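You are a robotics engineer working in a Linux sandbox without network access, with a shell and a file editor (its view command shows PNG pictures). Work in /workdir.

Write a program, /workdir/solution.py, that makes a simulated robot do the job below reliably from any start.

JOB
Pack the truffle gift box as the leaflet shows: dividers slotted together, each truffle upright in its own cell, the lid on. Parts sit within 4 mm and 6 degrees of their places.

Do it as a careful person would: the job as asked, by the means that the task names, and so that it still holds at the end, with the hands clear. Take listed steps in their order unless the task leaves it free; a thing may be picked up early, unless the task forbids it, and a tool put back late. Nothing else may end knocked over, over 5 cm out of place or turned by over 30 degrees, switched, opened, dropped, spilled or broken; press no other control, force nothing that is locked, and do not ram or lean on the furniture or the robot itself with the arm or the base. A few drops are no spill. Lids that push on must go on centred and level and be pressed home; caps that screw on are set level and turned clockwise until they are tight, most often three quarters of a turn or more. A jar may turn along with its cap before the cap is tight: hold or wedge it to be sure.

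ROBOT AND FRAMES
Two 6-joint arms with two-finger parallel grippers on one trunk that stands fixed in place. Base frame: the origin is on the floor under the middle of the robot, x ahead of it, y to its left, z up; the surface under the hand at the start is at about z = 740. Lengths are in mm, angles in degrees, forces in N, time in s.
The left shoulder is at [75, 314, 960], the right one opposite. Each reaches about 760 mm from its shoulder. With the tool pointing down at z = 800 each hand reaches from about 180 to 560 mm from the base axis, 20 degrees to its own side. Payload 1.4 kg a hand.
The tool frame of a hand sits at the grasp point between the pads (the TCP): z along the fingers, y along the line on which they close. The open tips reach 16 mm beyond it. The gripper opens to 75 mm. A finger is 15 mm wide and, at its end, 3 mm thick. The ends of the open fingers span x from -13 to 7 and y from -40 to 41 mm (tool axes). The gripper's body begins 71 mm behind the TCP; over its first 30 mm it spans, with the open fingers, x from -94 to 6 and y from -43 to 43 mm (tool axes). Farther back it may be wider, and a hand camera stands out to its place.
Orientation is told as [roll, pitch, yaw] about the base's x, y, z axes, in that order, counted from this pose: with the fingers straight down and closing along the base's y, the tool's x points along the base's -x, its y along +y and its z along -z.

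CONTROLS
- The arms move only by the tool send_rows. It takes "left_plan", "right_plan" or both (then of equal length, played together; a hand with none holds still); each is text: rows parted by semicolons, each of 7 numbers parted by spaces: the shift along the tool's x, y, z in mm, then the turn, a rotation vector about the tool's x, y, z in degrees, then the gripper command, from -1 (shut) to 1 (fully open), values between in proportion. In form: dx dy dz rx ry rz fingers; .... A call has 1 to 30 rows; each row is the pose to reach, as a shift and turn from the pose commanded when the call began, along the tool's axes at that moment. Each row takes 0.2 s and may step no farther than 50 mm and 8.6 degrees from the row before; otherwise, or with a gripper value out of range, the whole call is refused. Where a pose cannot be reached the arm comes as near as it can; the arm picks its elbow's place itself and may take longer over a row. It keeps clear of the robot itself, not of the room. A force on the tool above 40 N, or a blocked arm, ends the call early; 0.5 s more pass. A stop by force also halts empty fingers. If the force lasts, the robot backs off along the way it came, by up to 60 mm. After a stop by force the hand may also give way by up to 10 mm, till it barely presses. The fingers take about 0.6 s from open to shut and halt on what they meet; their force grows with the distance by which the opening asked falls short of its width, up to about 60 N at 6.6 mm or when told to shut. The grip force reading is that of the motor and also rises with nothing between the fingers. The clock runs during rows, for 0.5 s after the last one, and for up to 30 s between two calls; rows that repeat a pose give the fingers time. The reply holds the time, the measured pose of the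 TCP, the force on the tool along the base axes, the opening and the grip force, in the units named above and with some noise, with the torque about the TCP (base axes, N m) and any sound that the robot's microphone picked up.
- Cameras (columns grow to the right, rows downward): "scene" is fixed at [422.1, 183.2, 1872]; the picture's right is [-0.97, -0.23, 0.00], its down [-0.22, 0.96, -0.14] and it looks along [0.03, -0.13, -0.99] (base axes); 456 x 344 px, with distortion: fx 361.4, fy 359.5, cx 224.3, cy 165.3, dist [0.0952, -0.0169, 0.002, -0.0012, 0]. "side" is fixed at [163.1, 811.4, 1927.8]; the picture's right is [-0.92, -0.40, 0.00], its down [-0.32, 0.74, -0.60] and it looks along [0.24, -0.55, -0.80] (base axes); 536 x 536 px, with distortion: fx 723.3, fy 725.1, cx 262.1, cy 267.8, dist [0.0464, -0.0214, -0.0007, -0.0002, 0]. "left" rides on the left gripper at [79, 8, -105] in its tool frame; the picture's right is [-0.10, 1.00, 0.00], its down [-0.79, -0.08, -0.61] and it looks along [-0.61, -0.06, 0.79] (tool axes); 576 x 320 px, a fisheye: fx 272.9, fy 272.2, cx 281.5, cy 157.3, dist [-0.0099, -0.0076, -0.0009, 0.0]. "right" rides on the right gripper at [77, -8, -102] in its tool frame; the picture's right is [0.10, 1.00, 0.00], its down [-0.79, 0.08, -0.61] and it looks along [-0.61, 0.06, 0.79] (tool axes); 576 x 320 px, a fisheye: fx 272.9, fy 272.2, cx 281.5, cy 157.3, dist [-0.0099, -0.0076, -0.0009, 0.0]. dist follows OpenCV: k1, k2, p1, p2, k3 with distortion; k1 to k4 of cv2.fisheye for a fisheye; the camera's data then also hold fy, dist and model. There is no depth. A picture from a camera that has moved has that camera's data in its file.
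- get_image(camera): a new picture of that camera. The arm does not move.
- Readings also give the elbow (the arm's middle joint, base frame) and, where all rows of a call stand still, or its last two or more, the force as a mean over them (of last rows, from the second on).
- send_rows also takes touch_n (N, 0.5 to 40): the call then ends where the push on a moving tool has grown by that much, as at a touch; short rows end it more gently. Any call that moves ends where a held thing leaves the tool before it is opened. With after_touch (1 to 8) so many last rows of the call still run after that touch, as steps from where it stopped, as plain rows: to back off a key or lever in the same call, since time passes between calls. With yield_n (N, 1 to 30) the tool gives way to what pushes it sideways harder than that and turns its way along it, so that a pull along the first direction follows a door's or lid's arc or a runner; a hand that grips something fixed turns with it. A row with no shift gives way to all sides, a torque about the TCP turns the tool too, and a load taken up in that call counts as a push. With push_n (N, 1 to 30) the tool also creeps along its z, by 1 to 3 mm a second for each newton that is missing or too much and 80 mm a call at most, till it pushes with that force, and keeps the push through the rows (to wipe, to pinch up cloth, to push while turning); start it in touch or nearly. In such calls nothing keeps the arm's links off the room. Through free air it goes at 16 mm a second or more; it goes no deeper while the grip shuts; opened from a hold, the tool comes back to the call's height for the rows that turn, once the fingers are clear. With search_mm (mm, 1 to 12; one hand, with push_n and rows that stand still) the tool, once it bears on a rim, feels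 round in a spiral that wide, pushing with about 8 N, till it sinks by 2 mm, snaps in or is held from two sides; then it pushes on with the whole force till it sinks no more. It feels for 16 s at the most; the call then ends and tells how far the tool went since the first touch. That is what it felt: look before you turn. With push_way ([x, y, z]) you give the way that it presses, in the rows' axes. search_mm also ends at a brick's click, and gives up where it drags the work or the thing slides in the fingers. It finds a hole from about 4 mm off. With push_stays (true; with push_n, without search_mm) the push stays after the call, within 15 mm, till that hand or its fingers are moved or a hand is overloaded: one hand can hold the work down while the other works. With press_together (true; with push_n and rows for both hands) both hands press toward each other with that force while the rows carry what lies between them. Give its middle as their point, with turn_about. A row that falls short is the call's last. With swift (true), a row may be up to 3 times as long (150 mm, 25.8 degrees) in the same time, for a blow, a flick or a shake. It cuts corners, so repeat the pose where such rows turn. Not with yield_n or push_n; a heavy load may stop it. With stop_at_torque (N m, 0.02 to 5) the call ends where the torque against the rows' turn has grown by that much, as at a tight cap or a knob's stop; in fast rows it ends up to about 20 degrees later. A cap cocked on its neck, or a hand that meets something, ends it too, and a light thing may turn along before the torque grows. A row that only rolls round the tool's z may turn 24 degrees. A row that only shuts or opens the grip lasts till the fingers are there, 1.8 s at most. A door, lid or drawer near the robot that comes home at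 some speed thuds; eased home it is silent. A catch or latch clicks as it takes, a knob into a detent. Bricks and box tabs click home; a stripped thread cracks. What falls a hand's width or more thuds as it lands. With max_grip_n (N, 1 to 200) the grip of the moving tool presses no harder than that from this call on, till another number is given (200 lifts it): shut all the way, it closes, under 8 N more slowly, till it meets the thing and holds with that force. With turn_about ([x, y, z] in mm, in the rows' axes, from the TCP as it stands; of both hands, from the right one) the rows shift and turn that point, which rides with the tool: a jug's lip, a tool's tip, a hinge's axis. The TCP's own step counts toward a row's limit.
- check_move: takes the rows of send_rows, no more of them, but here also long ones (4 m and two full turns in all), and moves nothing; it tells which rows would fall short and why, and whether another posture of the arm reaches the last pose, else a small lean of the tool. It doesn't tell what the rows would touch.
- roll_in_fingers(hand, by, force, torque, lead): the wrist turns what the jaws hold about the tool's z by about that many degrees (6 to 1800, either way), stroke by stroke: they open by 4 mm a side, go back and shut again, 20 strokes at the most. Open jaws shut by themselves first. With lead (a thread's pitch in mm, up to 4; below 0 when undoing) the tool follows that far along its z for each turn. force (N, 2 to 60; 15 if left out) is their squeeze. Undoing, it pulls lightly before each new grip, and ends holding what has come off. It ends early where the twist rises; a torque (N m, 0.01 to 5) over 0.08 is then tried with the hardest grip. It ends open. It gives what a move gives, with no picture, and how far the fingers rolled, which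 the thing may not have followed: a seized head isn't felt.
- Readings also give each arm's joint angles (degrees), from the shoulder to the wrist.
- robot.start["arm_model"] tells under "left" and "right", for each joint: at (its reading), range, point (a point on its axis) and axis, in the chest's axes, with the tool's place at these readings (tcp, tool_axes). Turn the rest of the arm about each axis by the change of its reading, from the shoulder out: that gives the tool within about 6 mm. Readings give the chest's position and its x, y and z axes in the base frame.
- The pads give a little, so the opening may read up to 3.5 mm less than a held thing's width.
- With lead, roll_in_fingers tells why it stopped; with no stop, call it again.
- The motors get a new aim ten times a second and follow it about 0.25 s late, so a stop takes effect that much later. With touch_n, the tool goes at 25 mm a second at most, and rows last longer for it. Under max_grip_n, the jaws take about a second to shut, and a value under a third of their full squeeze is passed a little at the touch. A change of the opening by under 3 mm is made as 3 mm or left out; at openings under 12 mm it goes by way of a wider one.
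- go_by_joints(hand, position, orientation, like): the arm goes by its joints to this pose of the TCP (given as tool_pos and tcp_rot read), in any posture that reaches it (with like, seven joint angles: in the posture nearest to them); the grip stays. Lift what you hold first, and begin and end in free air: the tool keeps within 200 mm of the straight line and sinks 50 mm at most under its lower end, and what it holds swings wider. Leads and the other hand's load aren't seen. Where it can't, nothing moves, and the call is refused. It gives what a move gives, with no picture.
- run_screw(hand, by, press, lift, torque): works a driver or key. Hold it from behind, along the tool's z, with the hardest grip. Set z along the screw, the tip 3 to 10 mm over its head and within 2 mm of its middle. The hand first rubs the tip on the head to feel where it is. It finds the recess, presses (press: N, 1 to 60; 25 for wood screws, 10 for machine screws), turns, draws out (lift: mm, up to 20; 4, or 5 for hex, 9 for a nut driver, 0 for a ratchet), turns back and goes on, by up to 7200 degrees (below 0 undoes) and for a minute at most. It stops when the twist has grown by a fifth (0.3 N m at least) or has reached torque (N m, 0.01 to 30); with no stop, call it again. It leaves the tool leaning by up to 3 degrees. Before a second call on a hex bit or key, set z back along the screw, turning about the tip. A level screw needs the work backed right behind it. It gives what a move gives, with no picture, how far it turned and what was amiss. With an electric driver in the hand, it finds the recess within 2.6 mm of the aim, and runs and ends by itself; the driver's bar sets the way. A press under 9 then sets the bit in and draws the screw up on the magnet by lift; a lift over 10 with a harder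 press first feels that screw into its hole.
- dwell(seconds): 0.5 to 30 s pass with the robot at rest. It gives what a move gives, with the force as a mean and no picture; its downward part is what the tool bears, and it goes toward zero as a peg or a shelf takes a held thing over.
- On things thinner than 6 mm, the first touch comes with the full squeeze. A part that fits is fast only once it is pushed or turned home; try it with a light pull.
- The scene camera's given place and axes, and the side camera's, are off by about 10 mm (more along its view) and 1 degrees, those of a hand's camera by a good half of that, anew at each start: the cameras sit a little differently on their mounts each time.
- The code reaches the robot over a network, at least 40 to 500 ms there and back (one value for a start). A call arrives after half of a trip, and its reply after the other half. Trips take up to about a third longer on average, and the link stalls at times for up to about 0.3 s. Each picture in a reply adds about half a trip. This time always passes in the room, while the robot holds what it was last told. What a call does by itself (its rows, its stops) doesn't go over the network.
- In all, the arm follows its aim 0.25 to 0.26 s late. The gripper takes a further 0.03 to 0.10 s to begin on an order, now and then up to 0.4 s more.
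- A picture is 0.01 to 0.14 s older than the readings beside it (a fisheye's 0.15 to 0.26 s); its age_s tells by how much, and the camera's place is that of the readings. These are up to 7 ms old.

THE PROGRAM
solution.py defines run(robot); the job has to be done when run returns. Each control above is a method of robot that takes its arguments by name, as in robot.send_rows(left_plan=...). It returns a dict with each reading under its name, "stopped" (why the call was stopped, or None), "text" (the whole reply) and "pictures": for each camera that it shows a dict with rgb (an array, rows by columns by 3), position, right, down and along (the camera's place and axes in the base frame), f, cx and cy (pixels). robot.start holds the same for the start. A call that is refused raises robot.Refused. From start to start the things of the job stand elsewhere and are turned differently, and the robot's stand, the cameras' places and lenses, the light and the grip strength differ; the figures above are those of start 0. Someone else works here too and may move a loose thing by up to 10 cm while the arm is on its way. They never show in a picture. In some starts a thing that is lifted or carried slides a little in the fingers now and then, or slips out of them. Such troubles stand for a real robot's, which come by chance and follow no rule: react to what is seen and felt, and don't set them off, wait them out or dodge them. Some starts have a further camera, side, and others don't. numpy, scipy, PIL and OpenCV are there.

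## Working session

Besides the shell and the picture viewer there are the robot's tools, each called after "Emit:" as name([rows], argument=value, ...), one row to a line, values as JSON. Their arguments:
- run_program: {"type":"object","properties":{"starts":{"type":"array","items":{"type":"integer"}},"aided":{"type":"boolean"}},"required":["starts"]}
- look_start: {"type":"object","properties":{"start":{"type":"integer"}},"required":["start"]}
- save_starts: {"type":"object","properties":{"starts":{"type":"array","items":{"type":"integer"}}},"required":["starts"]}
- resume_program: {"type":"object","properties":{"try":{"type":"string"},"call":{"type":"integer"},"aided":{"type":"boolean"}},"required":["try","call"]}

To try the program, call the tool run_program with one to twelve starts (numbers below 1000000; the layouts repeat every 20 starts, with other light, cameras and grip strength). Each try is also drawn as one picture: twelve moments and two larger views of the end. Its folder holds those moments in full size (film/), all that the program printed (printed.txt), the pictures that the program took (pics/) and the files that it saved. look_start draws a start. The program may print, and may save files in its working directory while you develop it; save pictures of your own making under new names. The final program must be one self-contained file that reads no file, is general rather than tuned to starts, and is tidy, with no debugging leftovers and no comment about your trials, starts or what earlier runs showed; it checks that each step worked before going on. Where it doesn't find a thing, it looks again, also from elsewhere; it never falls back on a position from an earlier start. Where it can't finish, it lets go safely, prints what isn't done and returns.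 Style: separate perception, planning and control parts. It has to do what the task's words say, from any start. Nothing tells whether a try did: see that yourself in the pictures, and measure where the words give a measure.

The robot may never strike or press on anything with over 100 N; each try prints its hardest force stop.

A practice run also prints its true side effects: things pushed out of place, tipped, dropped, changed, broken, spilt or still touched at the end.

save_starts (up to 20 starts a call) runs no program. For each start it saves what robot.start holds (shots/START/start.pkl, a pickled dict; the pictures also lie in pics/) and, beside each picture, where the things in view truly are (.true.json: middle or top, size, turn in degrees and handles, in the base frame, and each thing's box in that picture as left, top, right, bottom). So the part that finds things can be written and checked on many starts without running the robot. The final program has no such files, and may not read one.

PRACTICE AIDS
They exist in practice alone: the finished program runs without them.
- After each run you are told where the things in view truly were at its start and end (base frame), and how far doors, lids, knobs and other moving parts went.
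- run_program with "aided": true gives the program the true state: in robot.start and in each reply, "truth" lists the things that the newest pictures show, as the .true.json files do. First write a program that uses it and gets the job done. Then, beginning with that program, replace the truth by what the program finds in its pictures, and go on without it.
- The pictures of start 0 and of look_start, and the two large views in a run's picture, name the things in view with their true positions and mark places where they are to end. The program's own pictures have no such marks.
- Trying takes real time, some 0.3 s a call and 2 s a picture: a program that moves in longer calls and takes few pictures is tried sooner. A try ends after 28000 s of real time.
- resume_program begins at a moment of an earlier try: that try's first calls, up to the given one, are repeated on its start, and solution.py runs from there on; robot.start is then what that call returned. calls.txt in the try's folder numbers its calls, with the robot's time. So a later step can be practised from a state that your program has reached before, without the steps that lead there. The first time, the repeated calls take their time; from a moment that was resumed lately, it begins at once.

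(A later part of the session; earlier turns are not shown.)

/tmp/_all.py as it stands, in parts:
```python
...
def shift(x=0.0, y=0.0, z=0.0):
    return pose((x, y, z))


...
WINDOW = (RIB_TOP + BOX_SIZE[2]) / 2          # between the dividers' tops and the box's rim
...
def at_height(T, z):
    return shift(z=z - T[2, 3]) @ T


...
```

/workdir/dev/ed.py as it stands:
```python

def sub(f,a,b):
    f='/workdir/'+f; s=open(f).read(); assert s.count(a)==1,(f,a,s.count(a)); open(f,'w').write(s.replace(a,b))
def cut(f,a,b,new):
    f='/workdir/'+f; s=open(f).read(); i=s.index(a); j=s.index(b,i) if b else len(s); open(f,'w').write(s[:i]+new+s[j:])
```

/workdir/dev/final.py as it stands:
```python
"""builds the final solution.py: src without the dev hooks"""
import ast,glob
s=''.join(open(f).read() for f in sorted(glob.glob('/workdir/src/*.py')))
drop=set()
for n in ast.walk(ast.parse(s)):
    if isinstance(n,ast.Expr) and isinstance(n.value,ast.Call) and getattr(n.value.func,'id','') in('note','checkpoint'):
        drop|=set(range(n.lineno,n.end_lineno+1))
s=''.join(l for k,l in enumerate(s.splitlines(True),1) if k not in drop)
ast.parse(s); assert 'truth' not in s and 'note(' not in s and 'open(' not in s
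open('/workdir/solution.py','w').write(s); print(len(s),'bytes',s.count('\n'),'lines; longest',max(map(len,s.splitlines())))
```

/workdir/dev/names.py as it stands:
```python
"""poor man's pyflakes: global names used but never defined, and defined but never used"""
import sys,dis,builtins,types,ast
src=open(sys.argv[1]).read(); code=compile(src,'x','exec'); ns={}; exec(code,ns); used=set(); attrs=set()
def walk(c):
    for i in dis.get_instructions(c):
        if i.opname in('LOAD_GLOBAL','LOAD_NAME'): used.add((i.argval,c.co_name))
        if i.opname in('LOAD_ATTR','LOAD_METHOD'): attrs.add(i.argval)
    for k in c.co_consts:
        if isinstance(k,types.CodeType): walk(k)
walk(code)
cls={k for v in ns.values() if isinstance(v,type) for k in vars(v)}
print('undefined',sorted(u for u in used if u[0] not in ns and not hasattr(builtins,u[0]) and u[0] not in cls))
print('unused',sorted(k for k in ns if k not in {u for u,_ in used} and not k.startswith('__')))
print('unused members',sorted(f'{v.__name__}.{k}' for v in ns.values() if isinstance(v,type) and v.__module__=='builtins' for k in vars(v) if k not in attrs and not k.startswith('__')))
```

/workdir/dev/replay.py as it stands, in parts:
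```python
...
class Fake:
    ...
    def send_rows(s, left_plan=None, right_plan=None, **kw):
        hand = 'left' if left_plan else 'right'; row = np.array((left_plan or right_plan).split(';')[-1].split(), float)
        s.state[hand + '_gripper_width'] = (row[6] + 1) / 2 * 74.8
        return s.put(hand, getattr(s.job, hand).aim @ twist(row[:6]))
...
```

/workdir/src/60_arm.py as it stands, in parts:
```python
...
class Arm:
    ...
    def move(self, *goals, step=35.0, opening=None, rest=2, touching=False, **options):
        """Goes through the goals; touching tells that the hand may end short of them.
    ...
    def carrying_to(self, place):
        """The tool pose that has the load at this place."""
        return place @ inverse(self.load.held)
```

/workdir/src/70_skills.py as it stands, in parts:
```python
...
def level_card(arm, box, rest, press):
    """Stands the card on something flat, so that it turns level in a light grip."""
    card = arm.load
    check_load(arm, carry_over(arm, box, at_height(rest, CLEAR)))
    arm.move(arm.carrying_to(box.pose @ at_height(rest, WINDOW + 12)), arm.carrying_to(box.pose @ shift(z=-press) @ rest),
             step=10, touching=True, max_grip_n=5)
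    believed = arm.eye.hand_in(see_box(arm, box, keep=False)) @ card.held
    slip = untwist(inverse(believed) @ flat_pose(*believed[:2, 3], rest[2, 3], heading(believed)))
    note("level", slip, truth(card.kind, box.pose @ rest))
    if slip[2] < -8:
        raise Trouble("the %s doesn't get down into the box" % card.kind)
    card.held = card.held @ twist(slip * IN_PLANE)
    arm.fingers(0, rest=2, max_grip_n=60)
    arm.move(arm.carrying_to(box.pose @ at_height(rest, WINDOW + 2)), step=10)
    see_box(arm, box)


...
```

```bash
cd /workdir && for s in 9006 9026 9005 9008 9031; do echo $s; grep -A9 " survey " runs/099_start$s/notes.txt | sed -n 2,10p | cut -c1-150; done; echo; grep -B16 -A12 TROUBLE runs/099_start9034/notes.txt | grep -v -E "flavour|stance|peak" | cut -c1-190
```

```text
9006
  54  106 move left [661.16 353.53 842.82] [-0.79 -0.69 -1.22  0.14 -0.04  0.68] [-7.9 -0.9 -0.4] 0.10 17.60 None
  55  107 locate left left tray 0.91 [ 3.83  4.11  0.8  -1.86 -0.54  0.33]
  55  107 fit long divider 0.94 [-0.   -1.21 -0.04  0.99]
  56  109 move left [664.02 357.31 799.87] [-0.71 -1.96  0.75 -0.16 -0.12 -0.04] [-4.1  0.   1.2] 0.00 17.60 None
  57  110 locate left left tray 0.89 [-0.79 -1.53 -0.21  0.72 -0.18 -0.12]
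  57  110 fit long divider 0.97 [-1.11 -0.29  0.2   0.36]
  58  112 move left [663.06 358.23 773.67] [-0.63 -0.42 -0.36 -0.22  0.25  0.1 ] [-3.  -0.4  0.9] 0.10 17.60 None
  59  121 move left [511.53 352.34 772.55] [38.65  1.69  4.37  0.64 -8.51 -1.92] [ 8.8 -0.6  4. ] 3.20 18.30 None
  60  124 move left [520.28 354.72 768.79] [ 2.76  2.31  0.69  0.41 -0.27 -0.77] [-5.6 -0.5  0.8] 0.00 17.60 None
9026
  52  114 move left [660.12 350.27 844.18] [ 0.72 -1.31  0.13  0.22 -0.02  0.36] [ 6.9 -0.8  1.3] 0.10 18.00 None
  53  115 locate left left tray 0.97 [ 3.01  3.74  0.78 -0.84 -0.1   0.55]
  53  116 fit long divider 0.98 [ 0.01  1.49 -0.29  1.15]
  54  117 move left [664.63 355.8  802.33] [ 0.55 -0.42  3.3  -0.11  0.25  0.17] [-2.   0.5  1.9] 0.00 18.00 None
  55  118 locate left left tray 0.98 [-0.6  -0.47 -0.1   0.75 -0.02 -0.08]
  55  118 fit long divider 0.96 [ 0.   -0.04 -0.11  0.62]
  56  120 move left [664.12 355.1  774.7 ] [ 0.41 -0.55  0.38 -0.07 -0.44  0.02] [-1.5  0.2  0.7] 0.10 18.00 None
  57  129 move left [505.46 350.93 770.33] [32.77  3.18  2.61  0.27 -7.35 -1.77] [7.8 1.3 2.3] 2.60 18.70 None
  58  133 move left [512.26 353.89 769.03] [ 0.81  2.87  0.94  0.39 -0.25 -0.75] [-4.1  0.4  0.9] 0.10 18.00 None
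9005
  52  113 move left [642.13 360.   845.17] [-0.6   0.99  0.83  0.44  0.05  0.51] [ 1.7 -0.5  1.1] 0.00 18.00 None
  53  115 locate left left tray 0.98 [ 1.6   4.26  0.48 -1.23  0.01  0.4 ]
  53  115 fit long divider 0.84 [ 1.61  2.76 -0.33  0.08]
  54  117 move left [648.49 360.92 802.29] [ 0.98 -1.26  2.79  0.09 -0.16  0.15] [-2.7 -1.   0.5] 0.00 18.00 None
  55  118 locate left left tray 0.99 [ 0.52 -0.97 -0.11  0.44 -0.12 -0.13]
  55  118 fit long divider 0.91 [-0.43  0.31 -0.07  5.33]
  56  120 move left [647.4  362.42 774.99] [-0.93  0.92  0.51  0.06  0.01  0.13] [-6.6 -0.2  0.6] 0.00 18.00 None
  57  129 move left [513.2  356.21 771.02] [36.67  2.81  3.95  0.57 -8.36 -1.65] [8.3 0.8 3. ] 3.30 18.60 None
  58  132 move left [521.05 358.27 767.62] [ 1.85  2.06 -0.45  0.39 -0.46 -0.5 ] [-4.6  0.1  1.4] 0.00 18.00 None
9008
  52  110 move left [645.88 334.67 842.78] [-2.44  0.12 -1.6   0.01  0.26  0.81] [-2.9  0.9 -1.2] 0.10 17.80 None
  53  111 locate left left tray 0.97 [ 1.23  4.01  0.59 -2.02 -0.38  0.36]
  53  111 fit long divider 0.96 [ 0.02  1.72 -0.33 -0.43]
  54  113 move left [651.56 337.8  801.82] [-0.27 -1.34  2.36 -0.08 -0.37  0.03] [-3.7  0.   0.8] 0.00 17.80 None
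  55  114 locate left left tray 0.98 [ 0.14 -0.08 -0.09  0.26 -0.3  -0.17]
  55  114 fit long divider 0.91 [-3.2  -0.49  0.01  0.44]
  56  116 move left [651.98 342.53 775.1 ] [ 0.39  0.4   0.61 -0.01 -0.03 -0.1 ] [-6.2 -0.5  1.4] 0.00 17.80 None
  57  125 move left [526.41 335.68 771.69] [36.3   1.74  6.5   0.9  -7.92 -1.78] [8.5 0.8 2.4] 2.90 18.20 None
  58  128 move left [533.28 337.97 767.89] [ 0.84  2.34 -0.01  0.5  -0.44 -0.81] [-5.2  0.5  1.3] 0.00 17.80 None
9031
  52   98 move left [648.33 343.4  844.59] [-1.26  0.12  0.2   0.3  -0.02  0.5 ] [-3.4 -0.5 -0.1] 0.20 17.90 None
  53   99 locate left left tray 0.99 [ 2.82  4.6   0.47 -2.2  -0.02  0.81]
  53  100 fit long divider 0.88 [-1.75  1.84  0.03  0.03]
  54  101 move left [653.61 350.44 801.61] [-0.68  0.26  2.23  0.15  0.    0.31] [0.3 0.3 1.2] 0.00 17.90 None
  55  102 locate left left tray 0.97 [-0.26  0.25  0.01  0.14 -0.15 -0.1 ]
  55  102 fit long divider 0.94 [-3.73 -0.29 -0.1   0.17]
  56  104 move left [655.06 355.11 775.17] [ 0.97  0.94  0.71 -0.08 -0.29 -0.03] [-8.1 -0.4  0.1] 0.00 17.90 None
  57  112 move left [519.43 347.76 772.47] [37.15  1.59  7.14  0.56 -8.02 -1.54] [8.9 0.  2.5] 3.10 18.60 None
  58  116 move left [526.08 348.75 768.64] [ 0.64  0.99  0.64  0.24 -0.   -0.63] [-5.4  0.1  1.4] 0.10 17.90 None

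  59  121 pulled [456.73 348.67 740.  ] -2.44 []
  60  122 move left [533.47 373.22 822.61] [ 0.44  0.97  0.61  0.18 -0.25  0.45] [-5.3 -0.2 -0.3] 0.00 14.30 None
  61  123 locate left left tray 0.98 [-0.68  0.83  0.01  0.79  0.   -0.08]
  61  123 fit long divider 0.93 [ 1.23 -0.97  0.11  1.18]
  62  125 move left [532.28 373.12 792.41] [ 0.95  1.17  1.4  -0.12 -0.31  0.12] [ 0.4 -1.4  1.8] 0.00 14.30 None
  63  126 locate left left tray 0.98 [-0.42  0.71  0.11  0.03 -0.02 -0.01]
  63  126 fit long divider 1.00 [ 2.26  0.05 -0.03 -0.15]
  64  127 move left [531.07 371.51 778.24] [ 0.2   0.96  1.23 -0.14 -0.22 -0.05] [0.8 0.3 1.3] 0.10 14.30 None
  65  128 move left [530.96 371.21 776.83] [ 0.1   0.66 -0.17 -0.11  0.28 -0.14] [2.4 0.7 0. ] 0.10 14.30 None
  66  132 move left [531.76 370.41 776.63] [ 0.85 -0.47 -0.29 -0.07 -0.06 -0.18] [-1.6 -0.2  0.2] 33.40 1.60 None
  67  134 move left [531.25 369.81 786.03] [ 0.35 -1.07 -2.89 -0.15  0.25 -0.17] [ 1.6  0.8 -2.1] 33.40 1.60 None
  68  136 move left [531.65 369.41 844.63] [ 0.75 -1.47 -4.29 -0.14  0.35 -0.27] [ 0.4  0.1 -2.6] 33.20 1.60 None
  69  141 move left [373.7   36.56 845.68] [-3.04  1.12  1.85 -0.09  0.08 -0.27] [ 3.5 -1.7 -0.4] 33.30 1.60 None
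  70  142 locate left box 0.93 [-1.44 -2.36 -0.71 -0.98  0.06  0.15]
  70  142 card 1.00 63.24 75.85
  71  147 move left [380.32  34.56 772.1 ] [ 1.31 -0.86  8.26 -0.13  0.17  0.34] [-0.7  0.6  1. ] 33.40 1.60 stopped in row 10 (left hand): the force on the tool passed its limit at 40 N (th
  71  147 TROUBLE place a long divider the left arm was stopped: stopped in row 10 (left hand): the force on the tool passed its limit at 40 N (the readings are from after the stop); the com
  72  153 move left [280.39 310.62 869.52] [ 0.37  0.61 -0.49 -0.   -0.14  0.25] [3.  0.1 0. ] 33.70 1.60 None
  73  154 card 1.00 39.51 60.34
  75  169 move right [351.04 -42.09 852.4 ] [-0.64 -2.16  2.39 -0.02 -0.27 -0.33] [-4.1 -2.4 -0.5] 0.10 74.90 None
  76  171 locate right box 0.93 [ 1.28  1.4   0.65  1.01 -0.06  0.1 ]
  77  175 move right [ 283.43 -311.37  870.92] [ 3.44 -1.37  0.91 -0.09  0.35 -0.02] [-0.9  0.6 -0.9] 0.00 74.90 None
  78  180 move left [374.52  36.84 847.42] [-2.32 -0.31  3.56 -0.31 -0.13  0.38] [ 0.9 -0.1  1.3] 33.50 1.60 None
  79  181 locate left box 0.93 [-1.36 -1.12 -0.78  0.42 -0.01 -0.1 ]
  79  181 card -1.25 62.21 72.90
  80  186 move left [378.11  36.17 770.59] [-0.79  0.97  6.78  0.3   0.06  0.16] [ 2.2 -3.  16.5] 33.60 1.60 None
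  81  188 locate left box 0.93 [ 1.02 -0.36  0.09  0.31  0.07 -0.81]
  81  188 level [ 0.01  0.04  2.93 -0.79  0.12 -0.  ] []
  82  190 move left [378.11  36.17 770.49] [-0.79  0.97  6.68  0.3   0.06  0.16] [ 1.9 -3.  16. ] 33.50 1.60 None
```

```bash
cd /workdir && sed -n '/^  82 /,$p' runs/099_start9034/notes.txt | grep -E "move|level|offset" | cut -c1-140 | head -24; cat > /tmp/t.py <<'E'
import glob,re
from collections import Counter
out=[]
for f in sorted(glob.glob('/workdir/runs/0[4-9]*/notes.txt')):
    L=open(f).read().split('\n'); row=[]
    for i,l in enumerate(L):
        if ' level [' in l:
            m=next(x for x in L[i::-1] if ' move ' in x); p=re.findall(r'\[([^\]]*)\]',m); rest=m.split(']')[-1].split()
            row.append((m.split()[3][0],round(float(rest[0])),round(float(p[2].split()[2]))))
    if row: out.append((f[14:-10],row))
print(len(out),Counter(g for _,r in out for _,g,_ in r))
for n,r in out:
    if any(g>10 or z>20 for _,g,z in r): print(n,r)
E
python /tmp/t.py
```

```text
  82  190 move left [378.11  36.17 770.49] [-0.79  0.97  6.68  0.3   0.06  0.16] [ 1.9 -3.  16. ] 33.50 1.60 None
  83  193 move left [378.1   35.07 795.79] [-0.76 -0.19 -5.03  0.32  0.07  0.06] [ 0.  -1.4 -1.2] 33.70 1.60 None
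  85  199 move left [390.68  37.53 797.21] [ 1.4  -0.99 -0.12  0.13  0.04  0.14] [-0.9  1.3 -1. ] 34.10 1.60 None
  86  201 move left [390.69  38.22 796.22] [ 1.4  -0.29  0.88  0.03  0.04  0.04] [ 2.2 -2.4  0.2] 33.50 1.60 None
  87  202 offset [-0.25  0.82  1.38 -0.02  0.18  0.32] [] []
  88  205 move left [390.09  38.23 796.16] [ 1.48 -0.09  1.66  0.12 -0.04  0.06] [ 0.7 -0.1  1.5] 33.70 1.60 None
  89  206 offset [-0.01  0.48  0.81  0.15  0.03  0.13] [] []
  90  209 move left [389.69  38.53 793.43] [1.08 0.21 1.56 0.11 0.06 0.06] [-1.   0.8  2. ] 33.00 1.60 None
  91  210 move left [389.48  38.33 790.73] [0.88 0.01 1.86 0.11 0.06 0.06] [ 0.2 -0.4  1.3] 33.20 1.60 None
  92  212 move left [389.28  38.43 788.33] [0.68 0.11 2.46 0.11 0.06 0.06] [0.2 0.7 1.2] 33.80 1.60 None
  93  214 move left [388.98  38.33 785.33] [0.38 0.01 2.46 0.11 0.06 0.06] [-0.4 -0.2  1.6] 33.80 1.60 None
  94  216 move left [388.98  38.43 781.63] [0.38 0.11 1.76 0.11 0.06 0.06] [0.4 0.3 1. ] 33.20 1.60 None
  95  218 move left [388.88  38.23 779.23] [ 0.28 -0.09  2.36  0.11  0.06  0.06] [-1.2 -0.1  2.1] 33.40 1.60 None
  96  220 move left [389.18  38.13 775.73] [ 0.58 -0.19  1.86  0.11  0.06 -0.04] [-0.6  0.1  1. ] 33.20 1.60 None
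  97  222 move left [388.68  38.93 772.83] [ 0.08  0.61  1.96  0.02 -0.04  0.06] [-0.5  0.4  1.4] 33.40 1.60 None
  98  224 move left [388.48  39.13 771.42] [-0.12  0.81  3.56  0.22 -0.04 -0.04] [-1.6  2.2  3.7] 33.60 1.60 None
  99  226 move left [389.19  40.13 770.81] [ 0.58  1.81  5.96  0.32 -0.13  0.06] [ 1.  -2.2  9.8] 33.30 1.60 None
 100  227 offset [-0.36 -0.98  0.63  0.19  0.28 -0.08] [] []
 101  230 move left [389.29  39.93 771.61] [ 0.68  1.61  6.76  0.32 -0.13  0.06] [ 0.1 -0.3  1. ] 0.10 16.40 None
 102  231 move left [388.78  38.64 812.53] [ 0.18  0.31 -2.34  0.12 -0.04 -0.34] [ 0.3 -0.5 -1.3] 0.00 16.40 None
 103  233 move left [425.81  61.49 838.88] [ 1.36  0.52 -1.11  0.21  0.37 -0.54] [ 0.3 -0.3 -1.6] 0.20 74.90 None
 105  236 move left [366.84  -7.85 840.91] [-1.36  0.06  0.91  0.04  0.42 -0.18] [ 3.5 -2.9 -0.2] 0.10 74.90 None
 107  239 move left [366.84  -7.85 839.83] [-0.68  0.03  0.46  0.02  0.21 -0.09] [ 3.8 -3.6 -0.6] 0.10 74.90 None
 108  241 move left [284.2  311.52 869.16] [ 4.17  1.51 -0.85  0.31 -0.63  0.65] [ 2.1  0.4 -0.4] 0.00 74.90 None
93 Counter({2: 327, 8: 15, 6: 14, 5: 9, 9: 6, 7: 3, 34: 2, 0: 1, 1: 1, 28: 1, 4: 1})
088_start4200 [('l', 6, 8), ('l', 6, 9), ('l', 6, 8), ('l', 6, 8), ('r', 28, 17)]
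088_start4215 [('l', 34, 11), ('l', 7, 9)]
099_start9034 [('l', 34, 16)]
```

```bash
cd /workdir && cat > /tmp/t.py <<'E'
import glob,re
from collections import Counter
out=[]
def g(m):
    rest=m.split(']')[-1].split(); return max(float(rest[0]),float(rest[1]))
for f in sorted(glob.glob('/workdir/runs/0[3-9]*/notes.txt')):
    L=open(f).read().split('\n'); row=[]
    for i,l in enumerate(L):
        if ' level [' in l:
            try:
                ms=[x for x in L[i::-1][:12] if ' move ' in x]; nx=next(x for x in L[i:] if ' move ' in x); p=re.findall(r'\[([^\]]*)\]',ms[0])
                row.append((ms[0].split()[3][0],round(g(ms[1])),round(g(ms[0])),round(g(nx)),round(float(p[2].split()[2]))))
            except Exception as e: pass
    if row: out.append((f[14:-10],row))
C=Counter((a//2*2,b>12) for _,r in out for _,a,b,c,z in r); print(sorted(C.items()))
print(sorted(Counter(c//4*4 for _,r in out for _,a,b,c,z in r).items()))
for n,r in out:
    if any(b>12 or z>22 for _,a,b,c,z in r): print(n,r)
E
python /tmp/t.py; grep -n -B3 -A3 "shut(\|, 30)\|, 45)" src/70_skills.py | grep -E "shut\(|grip\("
```

```text
[((28, False), 3), ((28, True), 1), ((30, False), 24), ((32, False), 19), ((34, False), 1), ((34, True), 2), ((60, False), 1)]
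[(28, 1), (32, 2), (48, 7), (52, 20), (56, 11), (60, 10)]
088_start4200 [('l', 31, 6, 60, 8), ('l', 31, 6, 59, 9), ('l', 32, 6, 60, 8), ('l', 60, 6, 60, 8), ('r', 29, 28, 28, 17)]
088_start4215 [('l', 34, 34, 34, 11), ('l', 31, 7, 60, 9)]
099_start9034 [('l', 34, 34, 34, 16)]
47-    grip = hover_over(arm, box, lambda: end @ wall_grip(arm, box.pose @ end, depth), (45, 18), opening)
238:    arm.grip(site, card, 30)
281:        taker.shut(30)
282:    taker.grip(air, card, 30)
349:    arm.shut(30)
539:    arm.grip(site, lid, 45)
542-    check_grip(arm)
```

```bash
cd /workdir && cat > solution.py <<'E'
def run(robot):
    def go(f, n=3, **kw):
        r = robot.send_rows(left_plan="; ".join(["0 0 0 0 0 0 %.3f" % f] * n), **kw)
        print(f, kw, r["left_grip_force"], r["left_gripper_width"], r["stopped"], r["text"][-160:].replace("\n", " | ") if not kw else "")
    print(robot.start["left_grip_force"])
    go(-1, max_grip_n=5); go(-1, 8); go(-1, max_grip_n=60); go(-1, max_grip_n=200); go(-1, max_grip_n=5); go(-1, max_grip_n=60); go(-1, max_grip_n=5)
    go(-0.98, max_grip_n=5); go(-1, max_grip_n=5); go(-1, max_grip_n=60)
E
sed -n 64,73p runs/099_start9034/calls.txt
```

```text
64 108.2 s send_rows
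65 109.2 s send_rows
66 111.8 s send_rows
67 113.1 s send_rows
68 114.5 s send_rows
69 117.7 s send_rows
70 117.8 s get_image
71 120.9 s send_rows
72 124.7 s send_rows
73 124.8 s get_image
```

Emit:
resume_program(try="099_start9034", call=70)

```text
start 9034: the program ran to its end; ended at 131 s after 10 calls; force stops 0; side effects: long divider is still touched; picture: runs/100_start9034/film.png
truly, at the start (base frame, mm): gift box middle [556.0, 30.0, 759.0], turned -98.0 degrees; long divider middle [658.0, 350.0, 759.0], turned -90.0 degrees; long divider middle [698.0, 350.0, 759.0], turned -90.0 degrees; short divider middle [448.0, -275.0, 759.0], turned -90.0 degrees; short divider middle [483.0, -275.0, 759.0], turned -90.0 degrees; short divider middle [518.0, -275.0, 759.0], turned -90.0 degrees; carob truffle middle [468.0, 437.0, 763.0], turned -90.0 degrees; carob truffle middle [468.0, 379.0, 763.0], turned -90.0 degrees; carob truffle middle [468.0, 321.0, 763.0], turned -90.0 degrees; carob truffle middle [468.0, 263.0, 763.0], turned -90.0 degrees; coconut truffle middle [528.0, 437.0, 763.0], turned -90.0 degrees; coconut truffle middle [528.0, 379.0, 763.0], turned -90.0 degrees; coconut truffle middle [528.0, 321.0, 763.0], turned -90.0 degrees; coconut truffle middle [528.0, 263.0, 763.0], turned -90.0 degrees; raspberry truffle middle [588.0, 437.0, 763.0], turned -90.0 degrees; raspberry truffle middle [588.0, 379.0, 763.0], turned -90.0 degrees
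truly, at the end (base frame, mm): gift box middle [409.0, 13.0, 759.0], turned -87.0 degrees; long divider middle [383.0, 14.0, 828.0], turned -62.0 degrees; long divider middle [567.0, 345.0, 759.0], turned -91.0 degrees; short divider middle [448.0, -275.0, 759.0], turned -90.0 degrees; short divider middle [483.0, -275.0, 759.0], turned -90.0 degrees; short divider middle [518.0, -275.0, 759.0], turned -90.0 degrees; carob truffle middle [339.0, 438.0, 763.0], turned -91.0 degrees; carob truffle middle [338.0, 380.0, 763.0], turned -91.0 degrees; carob truffle middle [337.0, 322.0, 763.0], turned -91.0 degrees; carob truffle middle [335.0, 264.0, 763.0], turned -91.0 degrees; coconut truffle middle [399.0, 436.0, 763.0], turned -91.0 degrees; coconut truffle middle [398.0, 378.0, 763.0], turned -91.0 degrees; coconut truffle middle [396.0, 320.0, 763.0], turned -91.0 degrees; coconut truffle middle [395.0, 262.0, 763.0], turned -91.0 degrees; raspberry truffle middle [459.0, 435.0, 763.0], turned -91.0 degrees; raspberry truffle middle [458.0, 377.0, 763.0], turned -91.0 degrees
33.9
-1 {'max_grip_n': 5} 33.6 1.6 None 
-1 {} 33.4 1.6 None ft joints allow a turn about the tool's z of: [100.0, -140.0] | chest position: [0.2, -0.0, 959.9] | chest axes: [[1.0, 0.0, 0.0], [0.0, 1.0, 0.0], [0.0, 0.0, 1.0]]
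-1 {'max_grip_n': 60} 33.1 1.6 None 
-1 {'max_grip_n': 200} 33.3 1.6 None 
-1 {'max_grip_n': 5} 33.4 1.6 None 
-1 {'max_grip_n': 60} 33.6 1.6 None 
-1 {'max_grip_n': 5} 33.2 1.6 None 
-0.98 {'max_grip_n': 5} 33.8 1.6 None 
-1 {'max_grip_n': 5} 33.7 1.6 None 
-1 {'max_grip_n': 60} 33.8 1.6 None
```

```bash
cd /workdir && cat > /tmp/e.py <<'E'
exec(open('/workdir/dev/ed.py').read())
sub('src/70_skills.py','''    arm.move(arm.carrying_to(box.pose @ at_height(rest, WINDOW + 12)), arm.carrying_to(box.pose @ shift(z=-press) @ rest),
             step=10, touching=True, max_grip_n=5)
''','''    arm.move(arm.carrying_to(box.pose @ at_height(rest, WINDOW + 12)), step=10, rest=0, touching=True, max_grip_n=5)
    eased = arm.grip_force < 15   # if the jaws keep their grip, the card can't give way, so it lands slowly
    arm.move(arm.carrying_to(box.pose @ shift(z=-press) @ rest), step=10 if eased else 3, touching=True)
''')
E
python /tmp/e.py && python dev/final.py && python dev/names.py solution.py; grep -n -i -E "note\(|checkpoint|truth|open\(|pickle" solution.py; cp solution.py old/final_101.py; rm -rf old/src_101; cp -r src old/src_101
```

```text
125374 bytes 2737 lines; longest 125
undefined []
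unused ['run']
unused members []
```

Emit:
run_program(starts=[9041,9042,9043,9044,9045,9046,9047,9048,9049,9050])

```text
start 9041: the program ran to its end; ended at 1969 s after 1074 calls; force stops 0; side effects: none; picture: runs/101_start9041/film.png
truly, at the start (base frame, mm): gift box middle [564.0, -2.0, 759.0], turned -119.0 degrees; long divider middle [658.0, 350.0, 759.0], turned -90.0 degrees; long divider middle [698.0, 350.0, 759.0], turned -90.0 degrees; short divider middle [448.0, -275.0, 759.0], turned -90.0 degrees; short divider middle [483.0, -275.0, 759.0], turned -90.0 degrees; short divider middle [518.0, -275.0, 759.0], turned -90.0 degrees; carob truffle middle [468.0, 437.0, 763.0], turned -90.0 degrees; carob truffle middle [468.0, 379.0, 763.0], turned -90.0 degrees; carob truffle middle [468.0, 321.0, 763.0], turned -90.0 degrees; carob truffle middle [468.0, 263.0, 763.0], turned -90.0 degrees; coconut truffle middle [528.0, 437.0, 763.0], turned -90.0 degrees; coconut truffle middle [528.0, 379.0, 763.0], turned -90.0 degrees; coconut truffle middle [528.0, 321.0, 763.0], turned -90.0 degrees; coconut truffle middle [528.0, 263.0, 763.0], turned -90.0 degrees; raspberry truffle middle [588.0, 437.0, 763.0], turned -90.0 degrees; raspberry truffle middle [588.0, 379.0, 763.0], turned -90.0 degrees
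truly, at the end (base frame, mm): gift box middle [414.0, 5.0, 759.0], turned -92.0 degrees; long divider middle [393.0, 6.0, 756.0], turned -92.0 degrees; long divider middle [435.0, 5.0, 756.0], turned -93.0 degrees; short divider middle [414.0, 5.0, 756.0], turned 177.0 degrees; short divider middle [416.0, 48.0, 756.0], turned 178.0 degrees; short divider middle [412.0, -37.0, 756.0], turned 179.0 degrees; carob truffle middle [371.0, -56.0, 760.0], turned -125.0 degrees; carob truffle middle [377.0, 70.0, 760.0], turned -114.0 degrees; carob truffle middle [454.0, -60.0, 760.0], turned 52.0 degrees; carob truffle middle [459.0, 67.0, 760.0], turned -76.0 degrees; coconut truffle middle [455.0, -17.0, 760.0], turned -119.0 degrees; coconut truffle middle [374.0, 28.0, 760.0], turned -109.0 degrees; coconut truffle middle [412.0, -57.0, 760.0], turned 169.0 degrees; coconut truffle middle [417.0, 68.0, 760.0], turned 180.0 degrees; raspberry truffle middle [458.0, 25.0, 760.0], turned -116.0 degrees; raspberry truffle middle [371.0, -14.0, 760.0], turned -108.0 degrees
Trouble (place a long divider): the box has moved
Trouble (place a carob truffle): can't stand a carob up
Trouble (place a carob truffle): can't stand a carob up

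start 9042: the program ran to its end; ended at 1069 s after 685 calls; force stops 0; side effects: none; picture: runs/101_start9042/film.png
truly, at the start (base frame, mm): gift box middle [565.0, 20.0, 759.0], turned -83.0 degrees; long divider middle [658.0, 350.0, 759.0], turned -90.0 degrees; long divider middle [698.0, 350.0, 759.0], turned -90.0 degrees; short divider middle [448.0, -275.0, 759.0], turned -90.0 degrees; short divider middle [483.0, -275.0, 759.0], turned -90.0 degrees; short divider middle [518.0, -275.0, 759.0], turned -90.0 degrees; carob truffle middle [468.0, 437.0, 763.0], turned -90.0 degrees; carob truffle middle [468.0, 379.0, 763.0], turned -90.0 degrees; carob truffle middle [468.0, 321.0, 763.0], turned -90.0 degrees; carob truffle middle [468.0, 263.0, 763.0], turned -90.0 degrees; coconut truffle middle [528.0, 437.0, 763.0], turned -90.0 degrees; coconut truffle middle [528.0, 379.0, 763.0], turned -90.0 degrees; coconut truffle middle [528.0, 321.0, 763.0], turned -90.0 degrees; coconut truffle middle [528.0, 263.0, 763.0], turned -90.0 degrees; raspberry truffle middle [588.0, 437.0, 763.0], turned -90.0 degrees; raspberry truffle middle [588.0, 379.0, 763.0], turned -90.0 degrees
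truly, at the end (base frame, mm): gift box middle [412.0, 15.0, 759.0], turned -89.0 degrees; long divider middle [433.0, 15.0, 756.0], turned -89.0 degrees; long divider middle [391.0, 15.0, 756.0], turned -89.0 degrees; short divider middle [412.0, 15.0, 756.0], turned -180.0 degrees; short divider middle [412.0, -28.0, 756.0], turned -180.0 degrees; short divider middle [412.0, 58.0, 756.0], turned -179.0 degrees; carob truffle middle [371.0, 79.0, 760.0], turned -118.0 degrees; carob truffle middle [372.0, -48.0, 760.0], turned -107.0 degrees; carob truffle middle [454.0, 77.0, 760.0], turned -95.0 degrees; carob truffle middle [454.0, -47.0, 760.0], turned -84.0 degrees; coconut truffle middle [371.0, 36.0, 760.0], turned -112.0 degrees; coconut truffle middle [454.0, -5.0, 760.0], turned -104.0 degrees; coconut truffle middle [411.0, 78.0, 760.0], turned 175.0 degrees; coconut truffle middle [414.0, -49.0, 760.0], turned -174.0 degrees; raspberry truffle middle [370.0, -5.0, 760.0], turned -109.0 degrees; raspberry truffle middle [454.0, 36.0, 760.0], turned -104.0 degrees
Trouble (calibrate the left arm): can't find the box
Trouble (calibrate the left arm): can't find the box
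Trouble (calibrate the left arm): can't find the box
Trouble (calibrate the left arm): can't find the box

start 9043: the program ran to its end; ended at 1146 s after 739 calls; force stops 0; side effects: none; picture: runs/101_start9043/film.png
truly, at the start (base frame, mm): gift box middle [548.0, 41.0, 759.0], turned -105.0 degrees; long divider middle [658.0, 350.0, 759.0], turned -90.0 degrees; long divider middle [698.0, 350.0, 759.0], turned -90.0 degrees; short divider middle [448.0, -275.0, 759.0], turned -90.0 degrees; short divider middle [483.0, -275.0, 759.0], turned -90.0 degrees; short divider middle [518.0, -275.0, 759.0], turned -90.0 degrees; carob truffle middle [468.0, 437.0, 763.0], turned -90.0 degrees; carob truffle middle [468.0, 379.0, 763.0], turned -90.0 degrees; carob truffle middle [468.0, 321.0, 763.0], turned -90.0 degrees; carob truffle middle [468.0, 263.0, 763.0], turned -90.0 degrees; coconut truffle middle [528.0, 437.0, 763.0], turned -90.0 degrees; coconut truffle middle [528.0, 379.0, 763.0], turned -90.0 degrees; coconut truffle middle [528.0, 321.0, 763.0], turned -90.0 degrees; coconut truffle middle [528.0, 263.0, 763.0], turned -90.0 degrees; raspberry truffle middle [588.0, 437.0, 763.0], turned -90.0 degrees; raspberry truffle middle [588.0, 379.0, 763.0], turned -90.0 degrees
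truly, at the end (base frame, mm): gift box middle [406.0, 17.0, 759.0], turned -88.0 degrees; long divider middle [385.0, 17.0, 756.0], turned -88.0 degrees; long divider middle [428.0, 19.0, 756.0], turned -88.0 degrees; short divider middle [406.0, 18.0, 756.0], turned -178.0 degrees; short divider middle [406.0, 60.0, 756.0], turned -177.0 degrees; short divider middle [408.0, -24.0, 756.0], turned -177.0 degrees; carob truffle middle [451.0, -44.0, 760.0], turned -117.0 degrees; carob truffle middle [447.0, 82.0, 760.0], turned -105.0 degrees; carob truffle middle [369.0, -46.0, 760.0], turned -94.0 degrees; carob truffle middle [364.0, 80.0, 760.0], turned -83.0 degrees; coconut truffle middle [449.0, -2.0, 760.0], turned -111.0 degrees; coconut truffle middle [365.0, 38.0, 760.0], turned -103.0 degrees; coconut truffle middle [409.0, -45.0, 760.0], turned 176.0 degrees; coconut truffle middle [405.0, 79.0, 760.0], turned -174.0 degrees; raspberry truffle middle [447.0, 41.0, 760.0], turned -110.0 degrees; raspberry truffle middle [364.0, -4.0, 760.0], turned -102.0 degrees
Trouble (put the lid on): the lid doesn't go on

start 9044: the program ran to its end; ended at 1036 s after 641 calls; force stops 0; side effects: none; picture: runs/101_start9044/film.png
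truly, at the start (base frame, mm): gift box middle [569.0, 76.0, 759.0], turned -87.0 degrees; long divider middle [658.0, 350.0, 759.0], turned -90.0 degrees; long divider middle [698.0, 350.0, 759.0], turned -90.0 degrees; short divider middle [448.0, -275.0, 759.0], turned -90.0 degrees; short divider middle [483.0, -275.0, 759.0], turned -90.0 degrees; short divider middle [518.0, -275.0, 759.0], turned -90.0 degrees; carob truffle middle [468.0, 437.0, 763.0], turned -90.0 degrees; carob truffle middle [468.0, 379.0, 763.0], turned -90.0 degrees; carob truffle middle [468.0, 321.0, 763.0], turned -90.0 degrees; carob truffle middle [468.0, 263.0, 763.0], turned -90.0 degrees; coconut truffle middle [528.0, 437.0, 763.0], turned -90.0 degrees; coconut truffle middle [528.0, 379.0, 763.0], turned -90.0 degrees; coconut truffle middle [528.0, 321.0, 763.0], turned -90.0 degrees; coconut truffle middle [528.0, 263.0, 763.0], turned -90.0 degrees; raspberry truffle middle [588.0, 437.0, 763.0], turned -90.0 degrees; raspberry truffle middle [588.0, 379.0, 763.0], turned -90.0 degrees
truly, at the end (base frame, mm): gift box middle [418.0, 22.0, 759.0], turned -85.0 degrees; long divider middle [439.0, 24.0, 756.0], turned -85.0 degrees; long divider middle [397.0, 21.0, 756.0], turned -85.0 degrees; short divider middle [418.0, 22.0, 756.0], turned -176.0 degrees; short divider middle [421.0, -20.0, 756.0], turned -175.0 degrees; short divider middle [414.0, 64.0, 756.0], turned -175.0 degrees; carob truffle middle [373.0, 81.0, 760.0], turned -114.0 degrees; carob truffle middle [382.0, -44.0, 760.0], turned -103.0 degrees; carob truffle middle [454.0, 89.0, 760.0], turned -92.0 degrees; carob truffle middle [464.0, -38.0, 760.0], turned -80.0 degrees; coconut truffle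 middle [375.0, 40.0, 760.0], turned -109.0 degrees; coconut truffle middle [461.0, 5.0, 760.0], turned -100.0 degrees; coconut truffle middle [414.0, 84.0, 760.0], turned 177.0 degrees; coconut truffle middle [424.0, -41.0, 760.0], turned -171.0 degrees; raspberry truffle middle [378.0, -1.0, 760.0], turned -105.0 degrees; raspberry truffle middle [458.0, 46.0, 760.0], turned -99.0 degrees

start 9045: the program ran to its end; ended at 961 s after 614 calls; force stops 0; side effects: none; picture: runs/101_start9045/film.png
truly, at the start (base frame, mm): gift box middle [584.0, 2.0, 759.0], turned -65.0 degrees; long divider middle [649.0, 358.0, 759.0], turned -90.0 degrees; long divider middle [689.0, 358.0, 759.0], turned -90.0 degrees; short divider middle [448.0, -275.0, 759.0], turned -90.0 degrees; short divider middle [483.0, -275.0, 759.0], turned -90.0 degrees; short divider middle [518.0, -275.0, 759.0], turned -90.0 degrees; carob truffle middle [459.0, 446.0, 763.0], turned -90.0 degrees; carob truffle middle [459.0, 388.0, 763.0], turned -90.0 degrees; carob truffle middle [458.0, 330.0, 763.0], turned -90.0 degrees; carob truffle middle [458.0, 272.0, 763.0], turned -90.0 degrees; coconut truffle middle [519.0, 445.0, 763.0], turned -90.0 degrees; coconut truffle middle [519.0, 387.0, 763.0], turned -90.0 degrees; coconut truffle middle [518.0, 329.0, 763.0], turned -90.0 degrees; coconut truffle middle [518.0, 271.0, 763.0], turned -90.0 degrees; raspberry truffle middle [579.0, 445.0, 763.0], turned -90.0 degrees; raspberry truffle middle [579.0, 387.0, 763.0], turned -90.0 degrees
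truly, at the end (base frame, mm): gift box middle [405.0, 13.0, 759.0], turned -90.0 degrees; long divider middle [426.0, 13.0, 756.0], turned -90.0 degrees; long divider middle [383.0, 13.0, 756.0], turned -90.0 degrees; short divider middle [405.0, 13.0, 756.0], turned 180.0 degrees; short divider middle [404.0, -30.0, 756.0], turned 179.0 degrees; short divider middle [405.0, 55.0, 756.0], turned -179.0 degrees; carob truffle middle [364.0, 76.0, 760.0], turned -121.0 degrees; carob truffle middle [363.0, -50.0, 760.0], turned -110.0 degrees; carob truffle middle [447.0, 76.0, 760.0], turned -99.0 degrees; carob truffle middle [447.0, -49.0, 760.0], turned -88.0 degrees; coconut truffle middle [364.0, 33.0, 760.0], turned -116.0 degrees; coconut truffle middle [446.0, -8.0, 760.0], turned -107.0 degrees; coconut truffle middle [405.0, 75.0, 760.0], turned 171.0 degrees; coconut truffle middle [406.0, -52.0, 760.0], turned -178.0 degrees; raspberry truffle middle [363.0, -8.0, 760.0], turned -112.0 degrees; raspberry truffle middle [446.0, 35.0, 760.0], turned -105.0 degrees

start 9046: the program ran to its end; ended at 1373 s after 866 calls; force stops 0; side effects: none; picture: runs/101_start9046/film.png
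truly, at the start (base frame, mm): gift box middle [566.0, -10.0, 759.0], turned -113.0 degrees; long divider middle [658.0, 350.0, 759.0], turned -90.0 degrees; long divider middle [698.0, 350.0, 759.0], turned -90.0 degrees; short divider middle [448.0, -275.0, 759.0], turned -90.0 degrees; short divider middle [483.0, -275.0, 759.0], turned -90.0 degrees; short divider middle [518.0, -275.0, 759.0], turned -90.0 degrees; carob truffle middle [468.0, 437.0, 763.0], turned -90.0 degrees; carob truffle middle [468.0, 379.0, 763.0], turned -90.0 degrees; carob truffle middle [468.0, 321.0, 763.0], turned -90.0 degrees; carob truffle middle [468.0, 263.0, 763.0], turned -90.0 degrees; coconut truffle middle [528.0, 437.0, 763.0], turned -90.0 degrees; coconut truffle middle [528.0, 379.0, 763.0], turned -90.0 degrees; coconut truffle middle [528.0, 321.0, 763.0], turned -90.0 degrees; coconut truffle middle [528.0, 263.0, 763.0], turned -90.0 degrees; raspberry truffle middle [588.0, 437.0, 763.0], turned -90.0 degrees; raspberry truffle middle [588.0, 379.0, 763.0], turned -90.0 degrees
truly, at the end (base frame, mm): gift box middle [410.0, 11.0, 759.0], turned -88.0 degrees; long divider middle [389.0, 11.0, 756.0], turned -87.0 degrees; long divider middle [431.0, 13.0, 756.0], turned -88.0 degrees; short divider middle [410.0, 12.0, 756.0], turned -176.0 degrees; short divider middle [408.0, 54.0, 756.0], turned -177.0 degrees; short divider middle [412.0, -31.0, 756.0], turned -176.0 degrees; carob truffle middle [371.0, -53.0, 760.0], turned -119.0 degrees; carob truffle middle [366.0, 72.0, 760.0], turned -108.0 degrees; carob truffle middle [455.0, -48.0, 760.0], turned -131.0 degrees; carob truffle middle [449.0, 76.0, 760.0], turned -10.0 degrees; coconut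 truffle middle [453.0, -7.0, 760.0], turned -114.0 degrees; coconut truffle middle [367.0, 32.0, 760.0], turned -104.0 degrees; coconut truffle middle [413.0, -54.0, 760.0], turned 177.0 degrees; coconut truffle middle [407.0, 73.0, 760.0], turned -174.0 degrees; raspberry truffle middle [369.0, -12.0, 760.0], turned -109.0 degrees; raspberry truffle middle [410.0, -9.0, 760.0], turned -148.0 degrees
Trouble (push the left tray back): the left tray doesn't slide back
Trouble (push the left tray back): the left tray doesn't slide back

start 9047: the program ran to its end; ended at 1082 s after 642 calls; force stops 0; side effects: none; picture: runs/101_start9047/film.png
truly, at the start (base frame, mm): gift box middle [568.0, -18.0, 759.0], turned -79.0 degrees; long divider middle [658.0, 350.0, 759.0], turned -90.0 degrees; long divider middle [698.0, 350.0, 759.0], turned -90.0 degrees; short divider middle [448.0, -275.0, 759.0], turned -90.0 degrees; short divider middle [483.0, -275.0, 759.0], turned -90.0 degrees; short divider middle [518.0, -275.0, 759.0], turned -90.0 degrees; carob truffle middle [468.0, 437.0, 763.0], turned -90.0 degrees; carob truffle middle [468.0, 379.0, 763.0], turned -90.0 degrees; carob truffle middle [468.0, 321.0, 763.0], turned -90.0 degrees; carob truffle middle [468.0, 263.0, 763.0], turned -90.0 degrees; coconut truffle middle [528.0, 437.0, 763.0], turned -90.0 degrees; coconut truffle middle [528.0, 379.0, 763.0], turned -90.0 degrees; coconut truffle middle [528.0, 321.0, 763.0], turned -90.0 degrees; coconut truffle middle [528.0, 263.0, 763.0], turned -90.0 degrees; raspberry truffle middle [588.0, 437.0, 763.0], turned -90.0 degrees; raspberry truffle middle [588.0, 379.0, 763.0], turned -90.0 degrees
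truly, at the end (base frame, mm): gift box middle [407.0, 16.0, 759.0], turned -87.0 degrees; long divider middle [428.0, 17.0, 756.0], turned -87.0 degrees; long divider middle [386.0, 15.0, 756.0], turned -87.0 degrees; short divider middle [407.0, 16.0, 756.0], turned -178.0 degrees; short divider middle [409.0, -26.0, 756.0], turned -176.0 degrees; short divider middle [405.0, 58.0, 756.0], turned -177.0 degrees; carob truffle middle [363.0, 76.0, 760.0], turned -119.0 degrees; carob truffle middle [369.0, -49.0, 760.0], turned -107.0 degrees; carob truffle middle [445.0, 81.0, 760.0], turned -96.0 degrees; carob truffle middle [452.0, -46.0, 760.0], turned -83.0 degrees; coconut truffle middle [364.0, 36.0, 760.0], turned -112.0 degrees; coconut truffle middle [449.0, -3.0, 760.0], turned -104.0 degrees; coconut truffle middle [404.0, 78.0, 760.0], turned 175.0 degrees; coconut truffle middle [410.0, -47.0, 760.0], turned -174.0 degrees; raspberry truffle middle [365.0, -6.0, 760.0], turned -109.0 degrees; raspberry truffle middle [448.0, 39.0, 760.0], turned -102.0 degrees

start 9048: the program ran to its end; ended at 1138 s after 682 calls; force stops 0; side effects: none; picture: runs/101_start9048/film.png
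truly, at the start (base frame, mm): gift box middle [546.0, 52.0, 759.0], turned -80.0 degrees; long divider middle [653.0, 345.0, 759.0], turned -92.0 degrees; long divider middle [693.0, 344.0, 759.0], turned -92.0 degrees; short divider middle [448.0, -275.0, 759.0], turned -90.0 degrees; short divider middle [483.0, -275.0, 759.0], turned -90.0 degrees; short divider middle [518.0, -275.0, 759.0], turned -90.0 degrees; carob truffle middle [466.0, 438.0, 763.0], turned -92.0 degrees; carob truffle middle [464.0, 380.0, 763.0], turned -92.0 degrees; carob truffle middle [462.0, 322.0, 763.0], turned -92.0 degrees; carob truffle middle [461.0, 264.0, 763.0], turned -92.0 degrees; coconut truffle middle [526.0, 436.0, 763.0], turned -92.0 degrees; coconut truffle middle [524.0, 378.0, 763.0], turned -92.0 degrees; coconut truffle middle [522.0, 320.0, 763.0], turned -92.0 degrees; coconut truffle middle [521.0, 262.0, 763.0], turned -92.0 degrees; raspberry truffle middle [586.0, 434.0, 763.0], turned -92.0 degrees; raspberry truffle middle [584.0, 376.0, 763.0], turned -92.0 degrees
truly, at the end (base frame, mm): gift box middle [405.0, 23.0, 759.0], turned -92.0 degrees; long divider middle [427.0, 22.0, 756.0], turned -92.0 degrees; long divider middle [385.0, 24.0, 756.0], turned -92.0 degrees; short divider middle [406.0, 23.0, 756.0], turned 177.0 degrees; short divider middle [404.0, -19.0, 756.0], turned 177.0 degrees; short divider middle [408.0, 66.0, 756.0], turned 179.0 degrees; carob truffle middle [367.0, 89.0, 760.0], turned -124.0 degrees; carob truffle middle [362.0, -38.0, 760.0], turned -112.0 degrees; carob truffle middle [450.0, 84.0, 760.0], turned -101.0 degrees; carob truffle middle [443.0, -40.0, 760.0], turned -88.0 degrees; coconut truffle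 middle [365.0, 46.0, 760.0], turned -117.0 degrees; coconut truffle middle [445.0, 0.0, 760.0], turned -109.0 degrees; coconut truffle middle [408.0, 85.0, 760.0], turned 170.0 degrees; coconut truffle middle [402.0, -40.0, 760.0], turned -175.0 degrees; raspberry truffle middle [362.0, 5.0, 760.0], turned -114.0 degrees; raspberry truffle middle [449.0, 44.0, 760.0], turned -107.0 degrees
Trouble (place a short divider): the right arm was stopped: stopped in row 4 (right hand): the held thing left the tool; the commanded pose is now the measured one

start 9049: the program ran to its end; ended at 1079 s after 670 calls; force stops 0; side effects: none; picture: runs/101_start9049/film.png
truly, at the start (base frame, mm): gift box middle [569.0, 27.0, 759.0], turned -61.0 degrees; long divider middle [658.0, 350.0, 759.0], turned -90.0 degrees; long divider middle [698.0, 350.0, 759.0], turned -90.0 degrees; short divider middle [448.0, -275.0, 759.0], turned -90.0 degrees; short divider middle [483.0, -275.0, 759.0], turned -90.0 degrees; short divider middle [518.0, -275.0, 759.0], turned -90.0 degrees; carob truffle middle [468.0, 437.0, 763.0], turned -90.0 degrees; carob truffle middle [468.0, 379.0, 763.0], turned -90.0 degrees; carob truffle middle [468.0, 321.0, 763.0], turned -90.0 degrees; carob truffle middle [468.0, 263.0, 763.0], turned -90.0 degrees; coconut truffle middle [528.0, 437.0, 763.0], turned -90.0 degrees; coconut truffle middle [528.0, 379.0, 763.0], turned -90.0 degrees; coconut truffle middle [528.0, 321.0, 763.0], turned -90.0 degrees; coconut truffle middle [528.0, 263.0, 763.0], turned -90.0 degrees; raspberry truffle middle [588.0, 437.0, 763.0], turned -90.0 degrees; raspberry truffle middle [588.0, 379.0, 763.0], turned -90.0 degrees
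truly, at the end (base frame, mm): gift box middle [417.0, 30.0, 759.0], turned -87.0 degrees; long divider middle [438.0, 32.0, 756.0], turned -87.0 degrees; long divider middle [396.0, 29.0, 756.0], turned -87.0 degrees; short divider middle [417.0, 31.0, 756.0], turned -177.0 degrees; short divider middle [419.0, -12.0, 756.0], turned -176.0 degrees; short divider middle [414.0, 73.0, 756.0], turned -176.0 degrees; carob truffle middle [372.0, 91.0, 760.0], turned -112.0 degrees; carob truffle middle [379.0, -35.0, 760.0], turned -102.0 degrees; carob truffle middle [454.0, 97.0, 760.0], turned -90.0 degrees; carob truffle middle [462.0, -30.0, 760.0], turned -79.0 degrees; coconut truffle middle [374.0, 48.0, 760.0], turned -108.0 degrees; coconut truffle middle [459.0, 12.0, 760.0], turned -101.0 degrees; coconut truffle middle [414.0, 93.0, 760.0], turned -180.0 degrees; coconut truffle middle [421.0, -34.0, 760.0], turned -169.0 degrees; raspberry truffle middle [377.0, 8.0, 760.0], turned -105.0 degrees; raspberry truffle middle [458.0, 55.0, 760.0], turned -100.0 degrees

start 9050: the program ran to its end; ended at 916 s after 642 calls; force stops 0; side effects: none; picture: runs/101_start9050/film.png
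truly, at the start (base frame, mm): gift box middle [564.0, 57.0, 759.0], turned -99.0 degrees; long divider middle [658.0, 350.0, 759.0], turned -90.0 degrees; long divider middle [698.0, 350.0, 759.0], turned -90.0 degrees; short divider middle [448.0, -275.0, 759.0], turned -90.0 degrees; short divider middle [483.0, -275.0, 759.0], turned -90.0 degrees; short divider middle [518.0, -275.0, 759.0], turned -90.0 degrees; carob truffle middle [468.0, 437.0, 763.0], turned -90.0 degrees; carob truffle middle [468.0, 379.0, 763.0], turned -90.0 degrees; carob truffle middle [468.0, 321.0, 763.0], turned -90.0 degrees; carob truffle middle [468.0, 263.0, 763.0], turned -90.0 degrees; coconut truffle middle [528.0, 437.0, 763.0], turned -90.0 degrees; coconut truffle middle [528.0, 379.0, 763.0], turned -90.0 degrees; coconut truffle middle [528.0, 321.0, 763.0], turned -90.0 degrees; coconut truffle middle [528.0, 263.0, 763.0], turned -90.0 degrees; raspberry truffle middle [588.0, 437.0, 763.0], turned -90.0 degrees; raspberry truffle middle [588.0, 379.0, 763.0], turned -90.0 degrees
truly, at the end (base frame, mm): gift box middle [407.0, 15.0, 759.0], turned -91.0 degrees; long divider middle [386.0, 16.0, 756.0], turned -91.0 degrees; long divider middle [429.0, 15.0, 756.0], turned -91.0 degrees; short divider middle [407.0, 15.0, 756.0], turned 178.0 degrees; short divider middle [408.0, 58.0, 756.0], turned 179.0 degrees; short divider middle [406.0, -27.0, 756.0], turned 179.0 degrees; carob truffle middle [447.0, -48.0, 760.0], turned -120.0 degrees; carob truffle middle [451.0, 78.0, 760.0], turned -111.0 degrees; carob truffle middle [366.0, -46.0, 760.0], turned -99.0 degrees; carob truffle middle [368.0, 80.0, 760.0], turned -86.0 degrees; coconut truffle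 middle [450.0, -7.0, 760.0], turned -116.0 degrees; coconut truffle middle [366.0, 38.0, 760.0], turned -107.0 degrees; coconut truffle middle [405.0, -47.0, 760.0], turned 173.0 degrees; coconut truffle middle [410.0, 77.0, 760.0], turned -176.0 degrees; raspberry truffle middle [450.0, 36.0, 760.0], turned -112.0 degrees; raspberry truffle middle [365.0, -4.0, 760.0], turned -106.0 degrees
```

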